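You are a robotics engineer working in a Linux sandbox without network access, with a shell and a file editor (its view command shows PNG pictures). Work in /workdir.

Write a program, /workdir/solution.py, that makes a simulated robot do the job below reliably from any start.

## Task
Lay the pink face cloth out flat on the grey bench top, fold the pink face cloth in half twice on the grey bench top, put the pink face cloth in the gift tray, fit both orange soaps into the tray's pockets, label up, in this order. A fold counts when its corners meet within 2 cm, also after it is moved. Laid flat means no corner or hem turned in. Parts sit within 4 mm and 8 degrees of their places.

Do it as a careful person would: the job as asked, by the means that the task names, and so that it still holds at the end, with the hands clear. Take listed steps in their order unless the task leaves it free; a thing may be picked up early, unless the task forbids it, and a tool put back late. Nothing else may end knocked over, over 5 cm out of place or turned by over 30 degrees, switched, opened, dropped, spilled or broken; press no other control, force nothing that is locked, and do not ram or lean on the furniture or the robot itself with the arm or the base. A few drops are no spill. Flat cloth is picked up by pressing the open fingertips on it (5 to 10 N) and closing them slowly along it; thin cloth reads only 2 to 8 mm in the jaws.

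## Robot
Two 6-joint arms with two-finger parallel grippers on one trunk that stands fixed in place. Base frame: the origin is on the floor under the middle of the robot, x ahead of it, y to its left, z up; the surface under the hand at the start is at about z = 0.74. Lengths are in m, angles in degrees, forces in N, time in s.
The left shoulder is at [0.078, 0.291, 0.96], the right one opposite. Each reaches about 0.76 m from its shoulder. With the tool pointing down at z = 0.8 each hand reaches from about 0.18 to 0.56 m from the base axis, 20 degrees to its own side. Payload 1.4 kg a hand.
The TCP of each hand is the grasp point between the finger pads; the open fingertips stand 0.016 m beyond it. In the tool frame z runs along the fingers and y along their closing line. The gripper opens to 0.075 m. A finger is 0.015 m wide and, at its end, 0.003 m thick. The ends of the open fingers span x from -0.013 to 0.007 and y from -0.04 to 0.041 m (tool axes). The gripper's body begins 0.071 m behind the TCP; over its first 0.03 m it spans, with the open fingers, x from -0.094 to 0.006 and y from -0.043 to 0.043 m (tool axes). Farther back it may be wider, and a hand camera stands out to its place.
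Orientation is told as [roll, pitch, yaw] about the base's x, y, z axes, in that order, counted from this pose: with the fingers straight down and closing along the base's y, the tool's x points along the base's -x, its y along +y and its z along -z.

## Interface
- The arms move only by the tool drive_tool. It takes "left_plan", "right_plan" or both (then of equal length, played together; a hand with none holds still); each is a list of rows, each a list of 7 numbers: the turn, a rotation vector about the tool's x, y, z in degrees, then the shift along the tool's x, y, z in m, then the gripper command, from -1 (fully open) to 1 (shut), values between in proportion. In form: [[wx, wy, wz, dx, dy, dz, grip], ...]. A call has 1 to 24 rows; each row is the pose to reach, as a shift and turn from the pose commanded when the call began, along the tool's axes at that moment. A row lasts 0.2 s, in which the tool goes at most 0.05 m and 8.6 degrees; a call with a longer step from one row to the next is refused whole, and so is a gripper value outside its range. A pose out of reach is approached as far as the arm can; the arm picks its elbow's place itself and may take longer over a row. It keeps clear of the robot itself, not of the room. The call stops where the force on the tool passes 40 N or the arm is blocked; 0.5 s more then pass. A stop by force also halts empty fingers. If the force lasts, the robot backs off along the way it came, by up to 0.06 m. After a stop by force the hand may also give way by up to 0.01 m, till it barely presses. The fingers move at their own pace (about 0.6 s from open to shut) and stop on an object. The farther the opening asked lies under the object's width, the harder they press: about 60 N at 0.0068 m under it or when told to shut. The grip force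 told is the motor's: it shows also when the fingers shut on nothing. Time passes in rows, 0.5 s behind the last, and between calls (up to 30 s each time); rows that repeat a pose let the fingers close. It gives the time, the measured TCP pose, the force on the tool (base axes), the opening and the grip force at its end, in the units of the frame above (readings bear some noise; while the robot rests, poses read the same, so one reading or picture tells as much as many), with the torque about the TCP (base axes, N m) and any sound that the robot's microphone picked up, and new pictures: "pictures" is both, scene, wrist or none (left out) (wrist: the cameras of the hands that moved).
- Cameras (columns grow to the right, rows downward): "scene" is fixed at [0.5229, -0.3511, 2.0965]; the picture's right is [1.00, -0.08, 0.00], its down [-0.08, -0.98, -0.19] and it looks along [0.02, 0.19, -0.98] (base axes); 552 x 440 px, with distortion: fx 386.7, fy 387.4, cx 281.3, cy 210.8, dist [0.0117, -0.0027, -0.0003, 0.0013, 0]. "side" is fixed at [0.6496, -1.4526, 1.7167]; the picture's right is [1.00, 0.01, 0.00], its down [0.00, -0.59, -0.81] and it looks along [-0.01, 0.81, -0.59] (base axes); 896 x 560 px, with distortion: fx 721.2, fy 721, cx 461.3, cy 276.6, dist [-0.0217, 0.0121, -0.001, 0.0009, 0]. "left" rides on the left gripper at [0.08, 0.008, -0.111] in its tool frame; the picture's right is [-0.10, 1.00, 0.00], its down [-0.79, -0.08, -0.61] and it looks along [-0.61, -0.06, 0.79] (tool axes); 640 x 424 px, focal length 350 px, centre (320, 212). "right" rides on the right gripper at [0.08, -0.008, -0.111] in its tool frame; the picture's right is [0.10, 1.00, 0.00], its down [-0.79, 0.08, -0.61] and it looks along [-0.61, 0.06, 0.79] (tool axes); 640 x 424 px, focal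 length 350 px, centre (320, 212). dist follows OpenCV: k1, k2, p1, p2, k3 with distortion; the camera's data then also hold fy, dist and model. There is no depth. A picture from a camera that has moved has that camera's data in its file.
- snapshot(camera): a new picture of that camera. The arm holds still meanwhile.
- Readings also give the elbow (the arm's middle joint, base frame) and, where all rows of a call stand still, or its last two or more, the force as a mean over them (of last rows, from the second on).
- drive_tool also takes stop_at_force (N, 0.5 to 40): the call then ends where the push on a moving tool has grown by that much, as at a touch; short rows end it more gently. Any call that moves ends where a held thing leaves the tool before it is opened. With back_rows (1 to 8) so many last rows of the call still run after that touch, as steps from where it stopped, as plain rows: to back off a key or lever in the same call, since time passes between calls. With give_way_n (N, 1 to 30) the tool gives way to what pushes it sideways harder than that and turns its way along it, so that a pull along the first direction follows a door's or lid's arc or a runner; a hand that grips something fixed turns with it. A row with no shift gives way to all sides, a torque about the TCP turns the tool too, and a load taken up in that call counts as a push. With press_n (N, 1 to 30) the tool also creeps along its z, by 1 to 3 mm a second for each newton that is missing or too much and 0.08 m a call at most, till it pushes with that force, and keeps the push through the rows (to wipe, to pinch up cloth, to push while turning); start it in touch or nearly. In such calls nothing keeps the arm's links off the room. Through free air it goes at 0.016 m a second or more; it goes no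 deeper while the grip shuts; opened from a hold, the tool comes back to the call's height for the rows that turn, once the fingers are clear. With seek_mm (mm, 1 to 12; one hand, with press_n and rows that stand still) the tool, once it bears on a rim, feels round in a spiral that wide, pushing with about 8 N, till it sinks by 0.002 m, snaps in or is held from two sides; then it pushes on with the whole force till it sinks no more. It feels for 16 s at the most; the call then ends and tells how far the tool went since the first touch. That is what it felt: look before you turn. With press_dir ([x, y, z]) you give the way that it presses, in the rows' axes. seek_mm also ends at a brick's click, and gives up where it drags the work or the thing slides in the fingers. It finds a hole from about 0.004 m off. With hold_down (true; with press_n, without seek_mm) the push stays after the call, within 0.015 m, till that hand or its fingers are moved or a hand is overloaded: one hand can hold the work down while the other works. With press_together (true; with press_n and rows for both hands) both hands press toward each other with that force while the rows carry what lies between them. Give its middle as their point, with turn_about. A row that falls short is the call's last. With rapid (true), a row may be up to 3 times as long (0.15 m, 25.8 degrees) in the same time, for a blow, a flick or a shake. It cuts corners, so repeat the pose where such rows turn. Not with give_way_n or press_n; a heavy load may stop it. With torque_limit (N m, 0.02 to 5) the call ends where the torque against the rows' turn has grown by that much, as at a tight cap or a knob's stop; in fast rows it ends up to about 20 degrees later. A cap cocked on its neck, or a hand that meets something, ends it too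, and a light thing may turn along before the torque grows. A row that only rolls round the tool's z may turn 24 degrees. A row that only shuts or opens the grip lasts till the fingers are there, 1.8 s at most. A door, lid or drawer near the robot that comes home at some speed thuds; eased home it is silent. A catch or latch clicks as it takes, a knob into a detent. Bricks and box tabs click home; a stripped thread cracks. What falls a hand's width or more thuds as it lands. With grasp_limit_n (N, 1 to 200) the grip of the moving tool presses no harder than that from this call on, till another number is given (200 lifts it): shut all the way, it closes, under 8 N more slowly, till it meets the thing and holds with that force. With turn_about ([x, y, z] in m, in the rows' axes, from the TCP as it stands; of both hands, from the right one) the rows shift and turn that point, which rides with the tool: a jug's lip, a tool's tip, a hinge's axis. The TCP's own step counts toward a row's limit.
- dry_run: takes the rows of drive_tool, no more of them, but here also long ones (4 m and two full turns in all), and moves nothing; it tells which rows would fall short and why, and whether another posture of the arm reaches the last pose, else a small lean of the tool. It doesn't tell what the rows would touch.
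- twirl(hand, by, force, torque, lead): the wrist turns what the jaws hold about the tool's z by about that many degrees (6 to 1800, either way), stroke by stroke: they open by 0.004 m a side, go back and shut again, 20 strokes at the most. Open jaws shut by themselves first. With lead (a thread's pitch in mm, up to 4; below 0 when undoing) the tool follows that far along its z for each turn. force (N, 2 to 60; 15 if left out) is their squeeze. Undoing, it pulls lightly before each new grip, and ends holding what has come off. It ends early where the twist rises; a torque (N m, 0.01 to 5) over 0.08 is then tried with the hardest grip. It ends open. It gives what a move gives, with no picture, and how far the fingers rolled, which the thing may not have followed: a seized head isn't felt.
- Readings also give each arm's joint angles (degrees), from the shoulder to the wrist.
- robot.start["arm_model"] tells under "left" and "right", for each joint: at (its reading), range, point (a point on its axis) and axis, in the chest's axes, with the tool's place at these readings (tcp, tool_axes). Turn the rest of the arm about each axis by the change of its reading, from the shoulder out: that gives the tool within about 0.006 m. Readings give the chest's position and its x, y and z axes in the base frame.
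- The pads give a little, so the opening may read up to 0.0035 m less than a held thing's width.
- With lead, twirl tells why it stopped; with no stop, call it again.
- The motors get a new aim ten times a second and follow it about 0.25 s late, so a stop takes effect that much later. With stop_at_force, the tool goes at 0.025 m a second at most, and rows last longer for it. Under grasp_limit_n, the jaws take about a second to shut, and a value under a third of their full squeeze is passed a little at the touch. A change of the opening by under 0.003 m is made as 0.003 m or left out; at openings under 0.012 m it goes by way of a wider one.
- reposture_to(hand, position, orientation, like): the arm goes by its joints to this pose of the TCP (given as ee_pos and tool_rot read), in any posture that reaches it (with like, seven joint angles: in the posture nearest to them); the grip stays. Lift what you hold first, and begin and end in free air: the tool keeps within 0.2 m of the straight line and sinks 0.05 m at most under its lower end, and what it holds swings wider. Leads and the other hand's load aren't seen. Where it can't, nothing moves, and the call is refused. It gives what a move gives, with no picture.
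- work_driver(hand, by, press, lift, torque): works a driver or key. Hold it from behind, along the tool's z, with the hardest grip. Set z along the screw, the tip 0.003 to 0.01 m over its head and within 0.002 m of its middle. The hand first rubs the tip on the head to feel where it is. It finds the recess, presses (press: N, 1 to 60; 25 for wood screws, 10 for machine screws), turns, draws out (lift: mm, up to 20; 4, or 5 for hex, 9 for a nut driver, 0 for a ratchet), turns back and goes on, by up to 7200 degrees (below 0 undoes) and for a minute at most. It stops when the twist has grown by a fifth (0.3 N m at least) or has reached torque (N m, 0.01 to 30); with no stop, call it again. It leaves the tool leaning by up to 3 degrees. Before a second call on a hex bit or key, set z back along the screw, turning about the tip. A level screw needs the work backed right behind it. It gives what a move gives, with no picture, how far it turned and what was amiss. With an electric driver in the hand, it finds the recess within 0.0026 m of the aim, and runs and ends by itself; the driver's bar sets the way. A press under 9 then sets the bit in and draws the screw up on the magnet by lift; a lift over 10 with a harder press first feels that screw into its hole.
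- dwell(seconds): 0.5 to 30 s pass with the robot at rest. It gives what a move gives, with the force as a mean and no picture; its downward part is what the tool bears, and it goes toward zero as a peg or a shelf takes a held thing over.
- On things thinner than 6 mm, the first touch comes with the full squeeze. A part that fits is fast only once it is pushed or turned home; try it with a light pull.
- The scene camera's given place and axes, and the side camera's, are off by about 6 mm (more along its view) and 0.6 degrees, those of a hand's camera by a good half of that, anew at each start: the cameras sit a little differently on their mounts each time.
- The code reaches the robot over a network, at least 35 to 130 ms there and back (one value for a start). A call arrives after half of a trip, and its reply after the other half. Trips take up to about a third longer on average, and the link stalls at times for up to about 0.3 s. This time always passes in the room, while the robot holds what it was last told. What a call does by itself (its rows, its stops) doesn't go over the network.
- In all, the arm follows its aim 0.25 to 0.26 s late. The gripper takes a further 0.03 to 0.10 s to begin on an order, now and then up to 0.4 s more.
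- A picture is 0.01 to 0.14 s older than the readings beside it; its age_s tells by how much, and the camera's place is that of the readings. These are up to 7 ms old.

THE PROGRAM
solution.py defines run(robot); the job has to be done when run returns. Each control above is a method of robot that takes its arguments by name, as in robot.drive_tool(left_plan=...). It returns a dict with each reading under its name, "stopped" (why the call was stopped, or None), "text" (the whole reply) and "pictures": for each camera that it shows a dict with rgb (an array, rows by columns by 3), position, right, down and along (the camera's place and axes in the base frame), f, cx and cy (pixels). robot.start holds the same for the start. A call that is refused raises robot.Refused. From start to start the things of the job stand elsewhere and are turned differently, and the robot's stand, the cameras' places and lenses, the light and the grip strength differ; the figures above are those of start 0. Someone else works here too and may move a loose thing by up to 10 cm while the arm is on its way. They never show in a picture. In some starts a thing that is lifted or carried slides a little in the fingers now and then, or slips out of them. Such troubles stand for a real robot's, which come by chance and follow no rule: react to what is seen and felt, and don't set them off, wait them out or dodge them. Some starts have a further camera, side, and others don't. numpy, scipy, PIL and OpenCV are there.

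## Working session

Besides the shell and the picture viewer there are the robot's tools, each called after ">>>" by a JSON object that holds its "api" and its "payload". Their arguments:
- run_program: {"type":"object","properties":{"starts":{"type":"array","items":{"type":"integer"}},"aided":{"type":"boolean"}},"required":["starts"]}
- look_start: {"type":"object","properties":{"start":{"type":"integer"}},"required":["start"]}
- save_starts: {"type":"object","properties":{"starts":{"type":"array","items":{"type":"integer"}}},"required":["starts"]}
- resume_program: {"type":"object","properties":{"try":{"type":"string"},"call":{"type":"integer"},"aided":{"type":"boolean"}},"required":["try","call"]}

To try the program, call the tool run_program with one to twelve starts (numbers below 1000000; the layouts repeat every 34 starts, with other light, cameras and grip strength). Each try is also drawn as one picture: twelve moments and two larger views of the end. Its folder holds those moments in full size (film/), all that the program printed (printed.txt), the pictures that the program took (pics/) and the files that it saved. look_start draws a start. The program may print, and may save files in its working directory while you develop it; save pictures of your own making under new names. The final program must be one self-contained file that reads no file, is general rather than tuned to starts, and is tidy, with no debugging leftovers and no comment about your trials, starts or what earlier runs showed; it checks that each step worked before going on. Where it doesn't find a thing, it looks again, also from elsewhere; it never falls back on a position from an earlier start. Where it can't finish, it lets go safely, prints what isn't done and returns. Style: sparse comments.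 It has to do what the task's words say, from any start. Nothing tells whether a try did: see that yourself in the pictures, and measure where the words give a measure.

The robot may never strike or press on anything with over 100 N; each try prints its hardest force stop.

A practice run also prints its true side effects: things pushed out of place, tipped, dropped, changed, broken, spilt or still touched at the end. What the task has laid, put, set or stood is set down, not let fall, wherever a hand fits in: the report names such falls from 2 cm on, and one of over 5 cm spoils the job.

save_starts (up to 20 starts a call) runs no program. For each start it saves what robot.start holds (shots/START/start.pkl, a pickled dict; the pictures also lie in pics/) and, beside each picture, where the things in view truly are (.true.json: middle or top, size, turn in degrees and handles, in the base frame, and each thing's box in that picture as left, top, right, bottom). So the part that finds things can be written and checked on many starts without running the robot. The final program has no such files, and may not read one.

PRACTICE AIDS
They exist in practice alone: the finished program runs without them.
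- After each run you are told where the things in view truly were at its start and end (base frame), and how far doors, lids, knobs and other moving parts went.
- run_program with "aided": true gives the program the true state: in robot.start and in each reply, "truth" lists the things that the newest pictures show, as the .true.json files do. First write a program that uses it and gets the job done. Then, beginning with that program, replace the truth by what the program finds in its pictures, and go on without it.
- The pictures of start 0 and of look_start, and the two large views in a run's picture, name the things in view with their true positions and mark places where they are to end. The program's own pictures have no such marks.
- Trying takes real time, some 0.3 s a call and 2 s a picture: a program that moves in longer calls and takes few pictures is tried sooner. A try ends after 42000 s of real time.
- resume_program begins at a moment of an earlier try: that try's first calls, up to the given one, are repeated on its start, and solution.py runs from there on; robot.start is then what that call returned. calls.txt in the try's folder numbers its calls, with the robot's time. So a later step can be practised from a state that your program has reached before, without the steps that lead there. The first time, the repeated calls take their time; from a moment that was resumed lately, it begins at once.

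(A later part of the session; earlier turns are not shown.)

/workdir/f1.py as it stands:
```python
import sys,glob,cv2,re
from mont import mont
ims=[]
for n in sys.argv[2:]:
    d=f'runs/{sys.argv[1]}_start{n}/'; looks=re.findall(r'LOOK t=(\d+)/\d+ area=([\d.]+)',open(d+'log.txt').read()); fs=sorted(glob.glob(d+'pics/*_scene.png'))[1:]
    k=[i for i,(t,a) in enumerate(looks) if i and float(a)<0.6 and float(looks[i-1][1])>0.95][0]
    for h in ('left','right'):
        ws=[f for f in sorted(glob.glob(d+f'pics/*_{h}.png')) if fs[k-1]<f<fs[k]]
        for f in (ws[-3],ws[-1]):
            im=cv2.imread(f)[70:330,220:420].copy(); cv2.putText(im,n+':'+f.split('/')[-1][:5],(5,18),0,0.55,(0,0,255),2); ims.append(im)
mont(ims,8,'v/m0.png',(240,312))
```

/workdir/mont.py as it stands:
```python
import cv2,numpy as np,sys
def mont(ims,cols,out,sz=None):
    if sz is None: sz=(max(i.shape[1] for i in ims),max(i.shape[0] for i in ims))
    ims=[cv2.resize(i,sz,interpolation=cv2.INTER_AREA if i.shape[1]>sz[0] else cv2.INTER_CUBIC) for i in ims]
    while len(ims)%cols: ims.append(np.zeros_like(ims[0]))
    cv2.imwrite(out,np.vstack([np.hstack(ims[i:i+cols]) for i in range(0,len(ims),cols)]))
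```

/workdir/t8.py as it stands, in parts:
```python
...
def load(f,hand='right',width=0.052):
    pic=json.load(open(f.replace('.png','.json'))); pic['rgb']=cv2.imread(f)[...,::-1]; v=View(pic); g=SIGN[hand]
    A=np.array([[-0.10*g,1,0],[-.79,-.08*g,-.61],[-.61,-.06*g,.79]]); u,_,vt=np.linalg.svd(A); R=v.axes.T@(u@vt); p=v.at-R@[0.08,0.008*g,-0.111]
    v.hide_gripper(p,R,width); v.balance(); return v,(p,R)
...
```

View /workdir/v/m0.png

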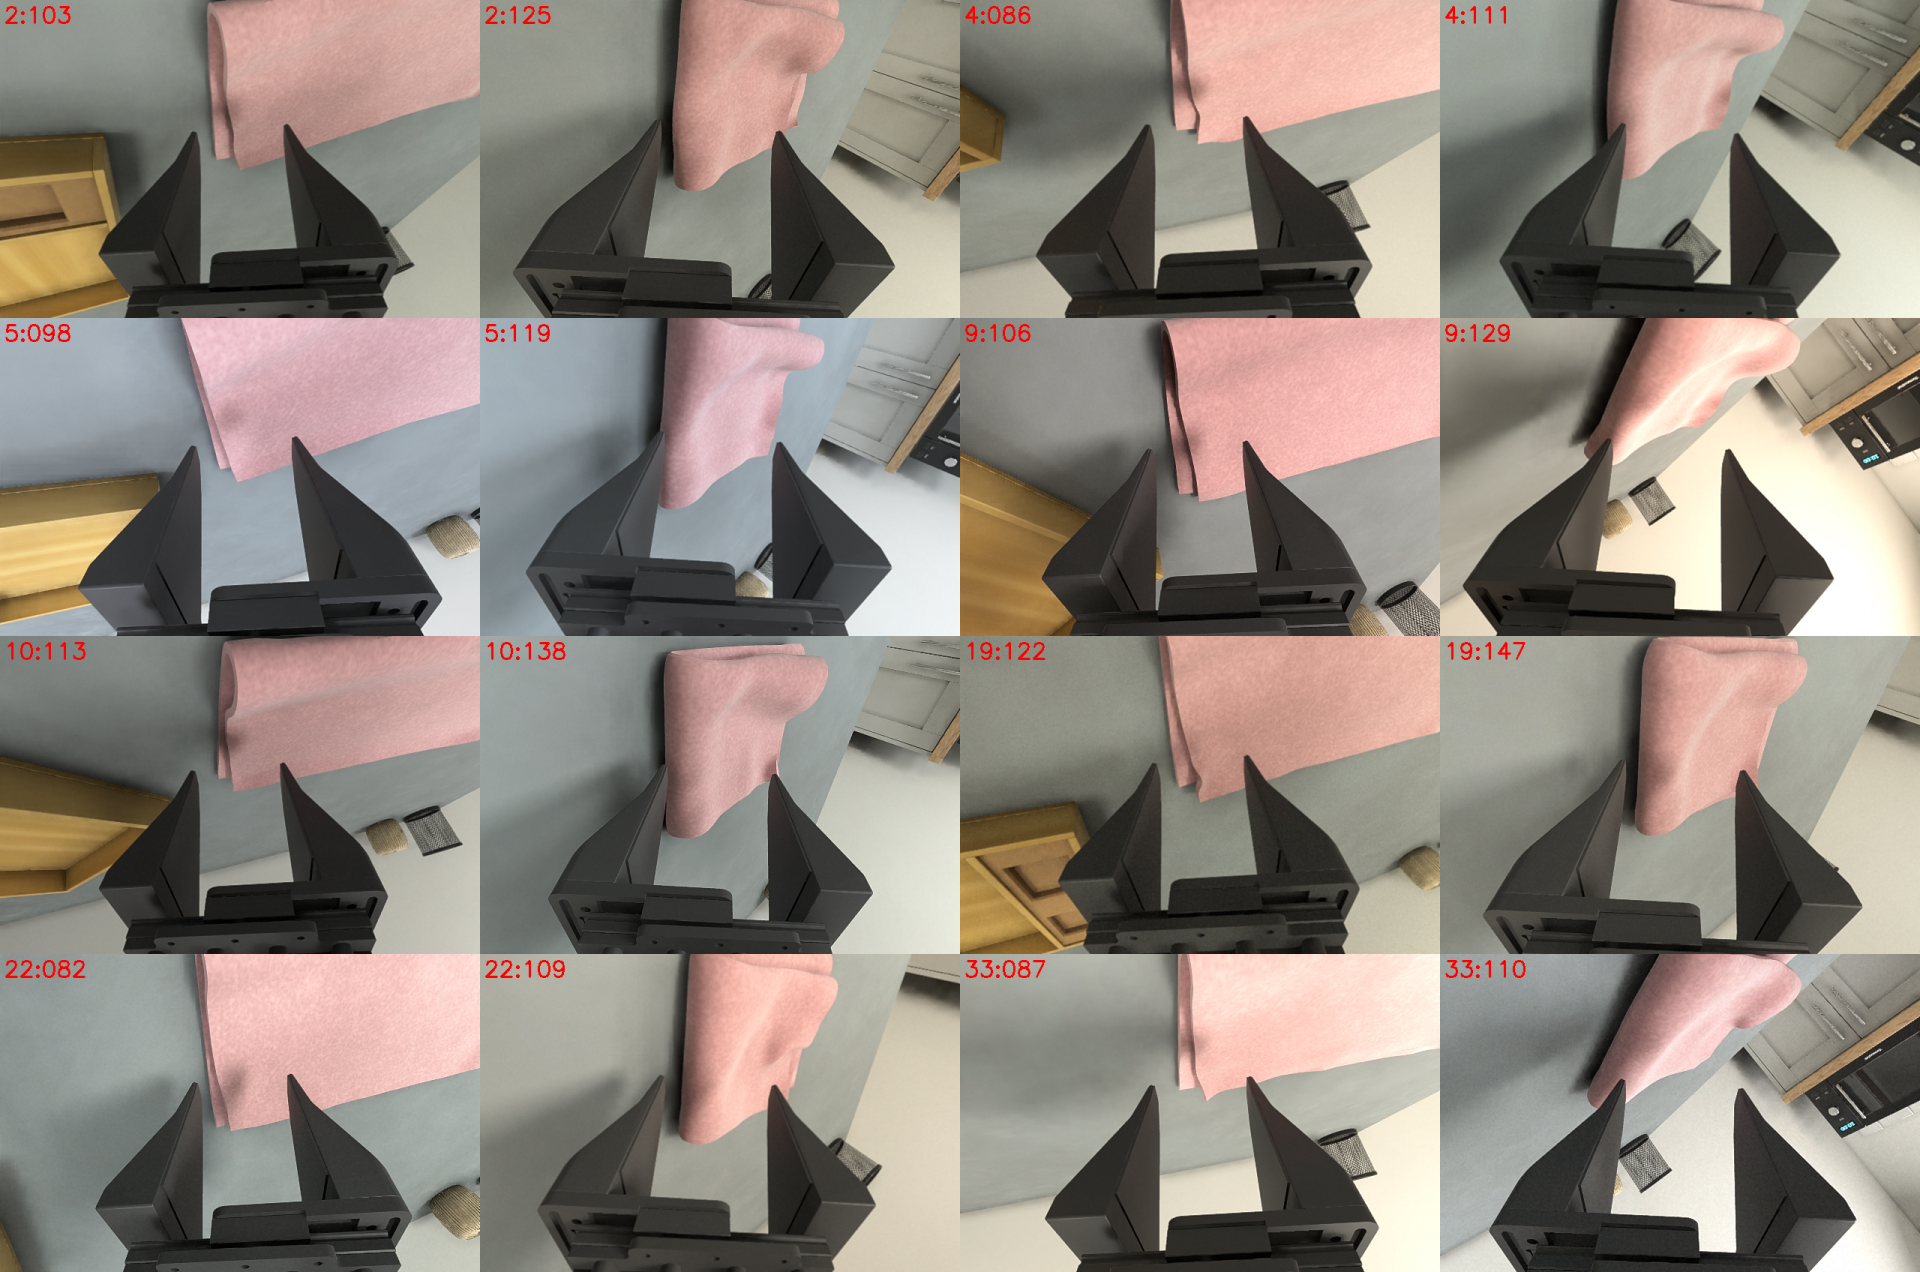

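```bash
cd /workdir; python3 f1.py 014 2 4 5 9 10 12 19 22; for n in 2 4 5 9 10 12 19 22; do echo == $n; awk '/^FOLD1/{f=1} /^FOLD2/{f=0} f' runs/014_start$n/log.txt | grep "pinch\|regrip\|GAPS" | cut -c1-150; done; grep -h LOOK runs/014_start2/log.txt | cut -c1-30
```

```text
== 2
  pinch   t=107 l p=[0.291 0.232 0.758] e=[-9.   3.1  1.9] rot=[  5.   1. -87.] F=[-7. -0. 12.] w=0.0048 ff=10.2
  pinch   t=107 r p=[0.311 0.007 0.761] e=[-9.  -0.4  5.3] rot=[ -5. -12.  93.] F=[-6. -4. 12.] w=0.0035 ff=49.3
  regrip  t=109 l p=[0.295 0.231 0.757] e=[-5.1  2.9  1.6] rot=[  6.   1. -87.] F=[-5. -0. 10.] w=0.0027 ff=39.3
GAPS fold1 1-0:[-13, 6] 2-3:[5, 16] 0-3:[1, 266] 1-2:[-17, 256] z [8, 19, 16, 3] max 272
== 4
  pinch   t=78 l p=[0.306 0.256 0.758] e=[-9.2  1.7  2.4] rot=[  5.  -1. -86.] F=[-8. -2. 15.] w=0.0043 ff=13.5
  pinch   t=78 r p=[0.319 0.013 0.755] e=[-9.3 -0.7 -0.8] rot=[-6. -5. 94.] F=[-6. -3.  8.] w=0.0035 ff=17.3
  regrip  t=79 l p=[0.312 0.256 0.759] e=[-2.9  2.1  2.8] rot=[  6.  -1. -86.] F=[-5. -1. 12.] w=0.003 ff=52.9
  regrip  t=79 r p=[0.322 0.015 0.755] e=[-6.2  0.5 -0.7] rot=[-6. -6. 94.] F=[-5. -4.  7.] w=0.0027 ff=53.0
GAPS fold1 1-0:[-15, 9] 2-3:[17, 16] 0-3:[8, 267] 1-2:[-25, 260] z [5, 17, 10, 3] max 276
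== 5
  pinch   t=95 l p=[0.305 0.262 0.755] e=[-5.  -4.1 -1.1] rot=[  6.  -3. -87.] F=[-6. -1.  7.] w=0.0027 ff=18.9
  pinch   t=95 r p=[0.317 0.014 0.761] e=[-8.7  1.1  5. ] rot=[-5. -2. 93.] F=[-7. -6. 10.] w=0.0036 ff=55.5
  regrip  t=96 l p=[0.307 0.262 0.754] e=[-2.8 -4.2 -1.6] rot=[  6.  -3. -87.] F=[-5. -1.  6.] w=0.0023 ff=56.8
GAPS fold1 1-0:[-17, 10] 2-3:[9, 10] 0-3:[38, 265] 1-2:[13, 265] z [3, 15, 15, 3] max 275
== 9
  pinch   t=115 l p=[0.318 0.344 0.759] e=[-5.  -0.3  3.6] rot=[  6.  -2. -89.] F=[-6. -2. 13.] w=0.0045 ff=14.2
  pinch   t=115 r p=[0.326 0.116 0.758] e=[-9.1  1.2  2.4] rot=[ -6. -10.  92.] F=[-8. -8. 10.] w=0.0045 ff=13.8
  regrip  t=117 l p=[0.322 0.345 0.759] e=[-1.2  0.1  3.4] rot=[  7.  -2. -89.] F=[-5. -2. 13.] w=0.0035 ff=47.9
  regrip  t=117 r p=[0.328 0.116 0.758] e=[-7.1  1.1  2. ] rot=[ -6. -10.  92.] F=[-3. -0.  9.] w=0.0083 ff=7.5
  regrip  t=118 r p=[0.332 0.114 0.758] e=[-3.  -0.4  2.6] rot=[ -7. -10.  92.] F=[-3. -3.  9.] w=0.0051 ff=9.7
GAPS fold1 1-0:[-8, 9] 2-3:[9, 14] 0-3:[17, 267] 1-2:[0, 263] z [3, 12, 8, 3] max 277
== 10
  pinch   t=124 l p=[0.315 0.237 0.757] e=[-10.3   1.2   1.3] rot=[  5.  -1. -88.] F=[-8. -1. 14.] w=0.0037 ff=50.6
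  pinch   t=124 r p=[0.32  0.019 0.758] e=[-8.5 -0.2  2.6] rot=[ -6. -13.  91.] F=[-7. -5. 11.] w=0.004 ff=51.0
GAPS fold1 1-0:[3, 9] 2-3:[8, 11] 0-3:[10, 267] 1-2:[5, 265] z [3, 13, 14, 3] max 276
== 12
  pinch   t=171 l p=[0.315 0.272 0.756] e=[-13.8   0.7   0.5] rot=[  4.  -1. -88.] F=[-7. -1. 11.] w=0.0031 ff=52.9
  pinch   t=171 r p=[0.319 0.046 0.76 ] e=[-8.5 -6.8  4.6] rot=[ -5. -13.  92.] F=[-7. -5. 11.] w=0.0044 ff=16.5
  regrip  t=173 r p=[0.323 0.046 0.76 ] e=[-4.9 -6.2  4.5] rot=[ -6. -13.  92.] F=[-5. -4. 11.] w=0.0037 ff=53.0
GAPS fold1 1-0:[-9, 6] 2-3:[9, 11] 0-3:[3, 268] 1-2:[-15, 264] z [5, 12, 16, 3] max 275
== 19
  pinch   t=136 l p=[0.325 0.254 0.755] e=[-8.9  3.2 -1. ] rot=[  4.   1. -98.] F=[-7. -1. 11.] w=0.0042 ff=16.2
  pinch   t=136 r p=[0.29  0.027 0.759] e=[-8.7  0.6  3.9] rot=[ -6. -12.  82.] F=[-6. -5. 10.] w=0.0043 ff=17.3
  regrip  t=138 l p=[0.331 0.253 0.755] e=[-3.5  2.6 -0.7] rot=[  5.   1. -98.] F=[-5. -1.  9.] w=0.0034 ff=53.9
  regrip  t=138 r p=[0.295 0.026 0.759] e=[-3.4  0.1  3.8] rot=[ -7. -11.  82.] F=[-4. -4. 10.] w=0.0036 ff=52.5
GAPS fold1 1-0:[-22, -266] 2-3:[-11, -263] 0-3:[-1, -10] 1-2:[-11, -13] z [3, 5, 17, 9] max 277
== 22
  pinch   t=76 l p=[0.344 0.266 0.759] e=[-5.3  1.5  2.8] rot=[   5.   -4. -101.] F=[-6.  2. 14.] w=0.0036 ff=58.2
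  pinch   t=76 r p=[0.292 0.041 0.76 ] e=[-3.   3.2  3.9] rot=[-6. -4. 79.] F=[-5. -6. 10.] w=0.003 ff=58.2
GAPS fold1 1-0:[-24, -266] 2-3:[-15, -261] 0-3:[7, -5] 1-2:[-2, -10] z [5, 4, 11, 17] max 271
LOOK t=3/9 area=0.37 angles=[1
LOOK t=34/184 area=0.77 angles
LOOK t=58/273 area=0.81 angles
LOOK t=93/453 area=1.00 angles
LOOK t=127/651 area=0.51 angle
LOOK t=154/802 area=0.28 angle
LOOK t=195/999 area=0.26 angle
```

View /workdir/v/m0.png

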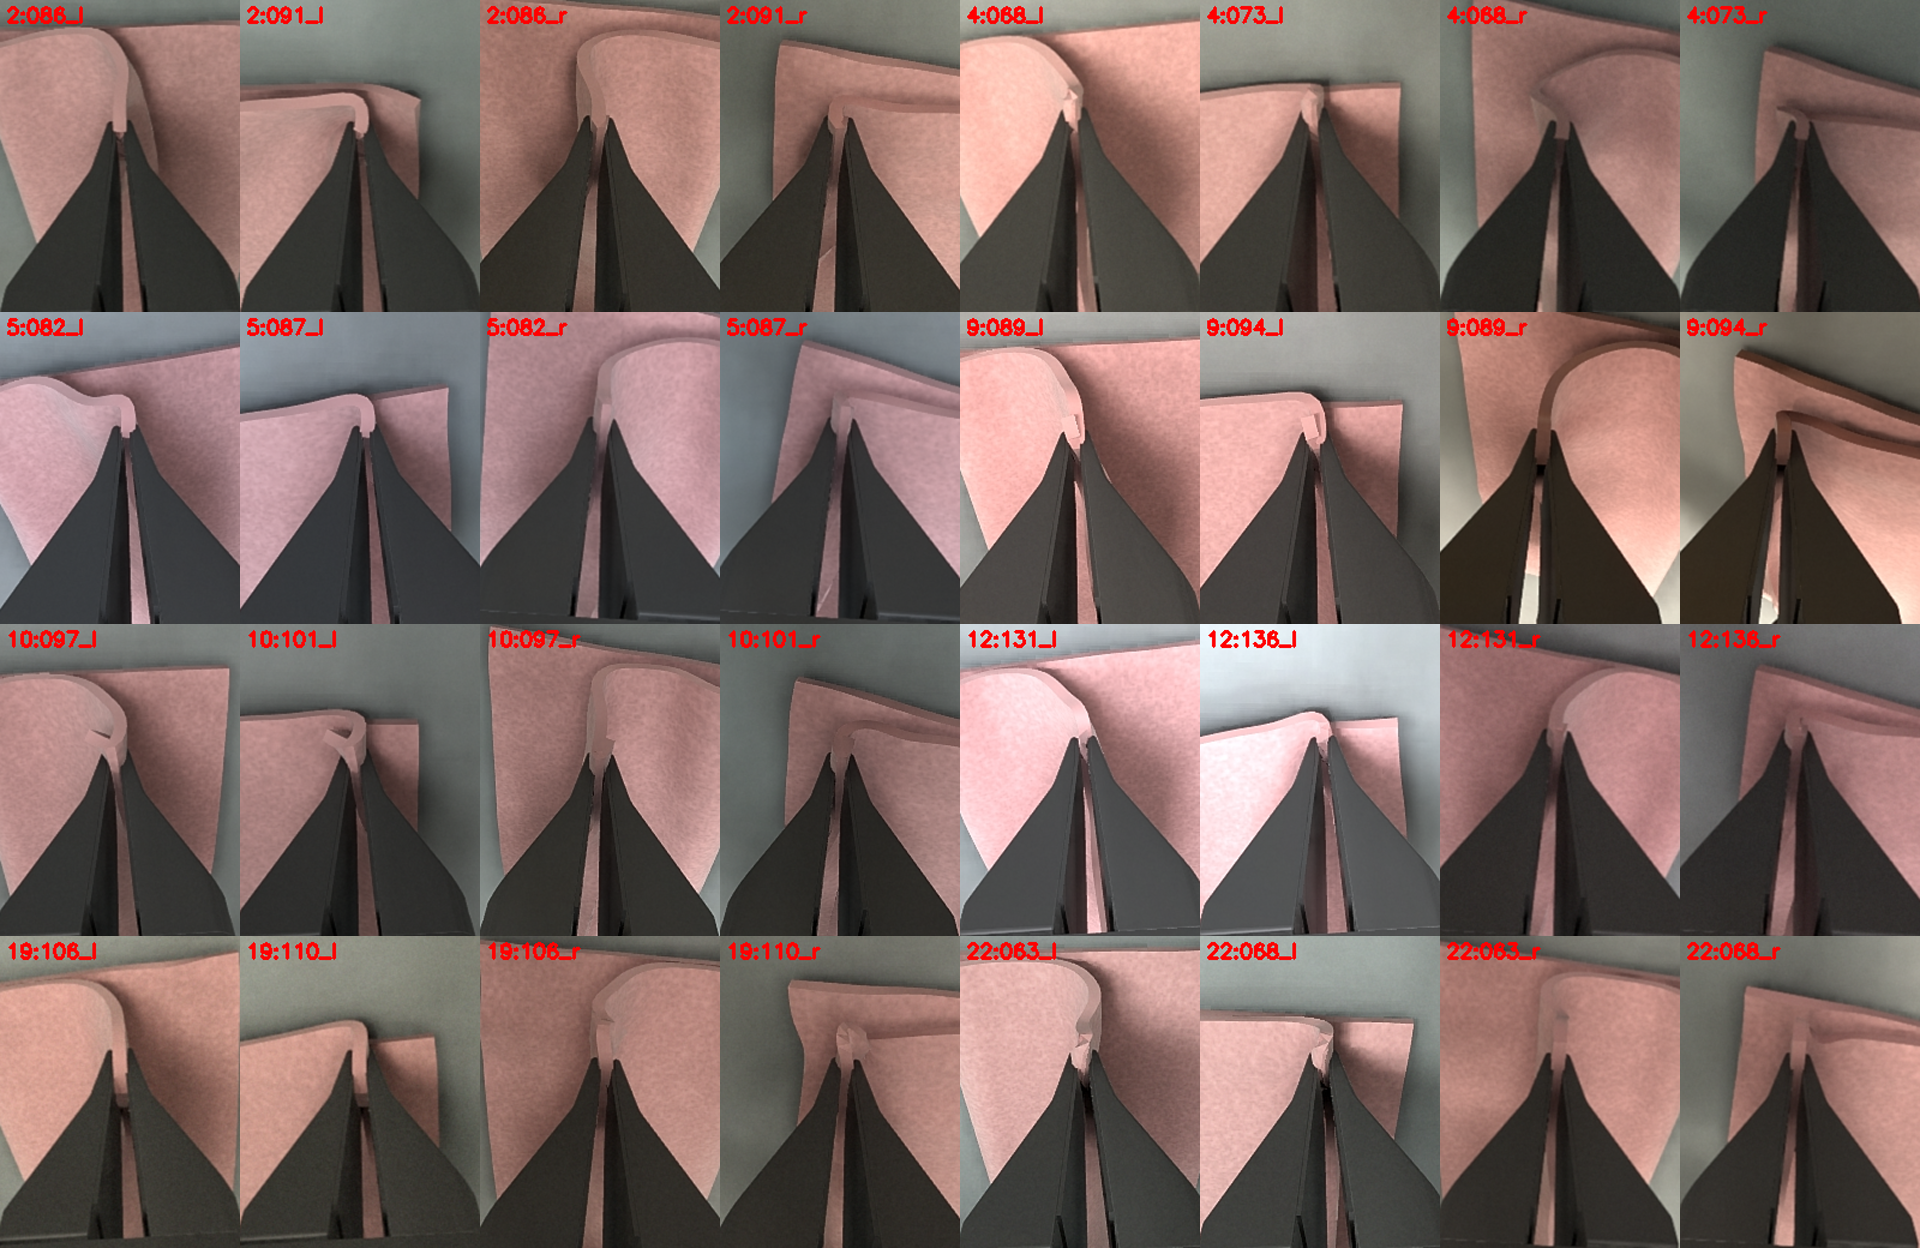

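```bash
cd /workdir; grep -n "scene" runs/014_start4/calls.txt | head -12; grep -n "scene" runs/014_start5/calls.txt | head -12;  grep -h LOOK runs/014_start4/log.txt runs/014_start5/log.txt | cut -c1-30; head -3 runs/014_start4/calls.txt; python3 -c "
import json;print([t for t in json.load(open('shots/4/pics/000_scene.true.json'))['things'] if 'cloth' in t['name']])"
```

```text
LOOK t=4/8 area=0.49 angles=[1
LOOK t=29/130 area=0.75 angles
LOOK t=62/295 area=1.01 angles
LOOK t=97/479 area=0.52 angles
LOOK t=127/671 area=0.27 angle
LOOK t=165/920 area=0.24 angle
LOOK t=240/1134 area=0.24 angl
LOOK t=3/7 area=0.41 angles=[1
LOOK t=23/111 area=0.81 angles
LOOK t=48/219 area=0.88 angles
LOOK t=80/370 area=1.03 angles
LOOK t=113/552 area=0.53 angle
LOOK t=137/702 area=0.27 angle
LOOK t=174/914 area=0.26 angle
LOOK t=254/1125 area=0.26 angl
1 0.2 s dry_run
2 3.6 s drive_tool
3 3.6 s snapshot
[{'name': 'pink face cloth', 'centre': [0.625, 0.208, 0.755], 'corners': [[0.502, 0.247, 0.746], [0.527, 0.112, 0.743], [0.731, 0.12, 0.753], [0.672, 0.267, 0.761]], 'top_z': 0.793, 'own_corners': [[0.624, 0.242, 0.742], [0.502, 0.247, 0.746], [0.527, 0.112, 0.743], [0.686, 0.118, 0.743]], 'lies_open': 0.48, 'box': [286, 117, 334, 167]}]
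```

```bash
cd /workdir; grep -n "snapshot" runs/014_start4/calls.txt | tr '\n' ';'; echo; grep -n "snapshot" runs/014_start5/calls.txt | tr '\n' ';'; tail -5 runs/014_start4/printed.txt | cut -c1-300
```

```text
3:3 3.6 s snapshot;23:23 29.7 s snapshot;37:37 51.4 s snapshot;44:44 62.0 s snapshot;68:68 97.2 s snapshot;90:90 127.3 s snapshot;106:106 152.7 s snapshot;109:109 157.7 s snapshot;116:116 165.5 s snapshot;139:139 203.3 s snapshot;164:164 240.2 s snapshot;
3:3 2.9 s snapshot;20:20 23.5 s snapshot;36:36 48.1 s snapshot;49:49 69.3 s snapshot;56:56 79.6 s snapshot;80:80 113.0 s snapshot;97:97 137.2 s snapshot;112:112 161.0 s snapshot;115:115 165.9 s snapshot;122:122 174.2 s snapshot;145:145 210.4 s snapshot;174:174 253.7 s snapshot;
```

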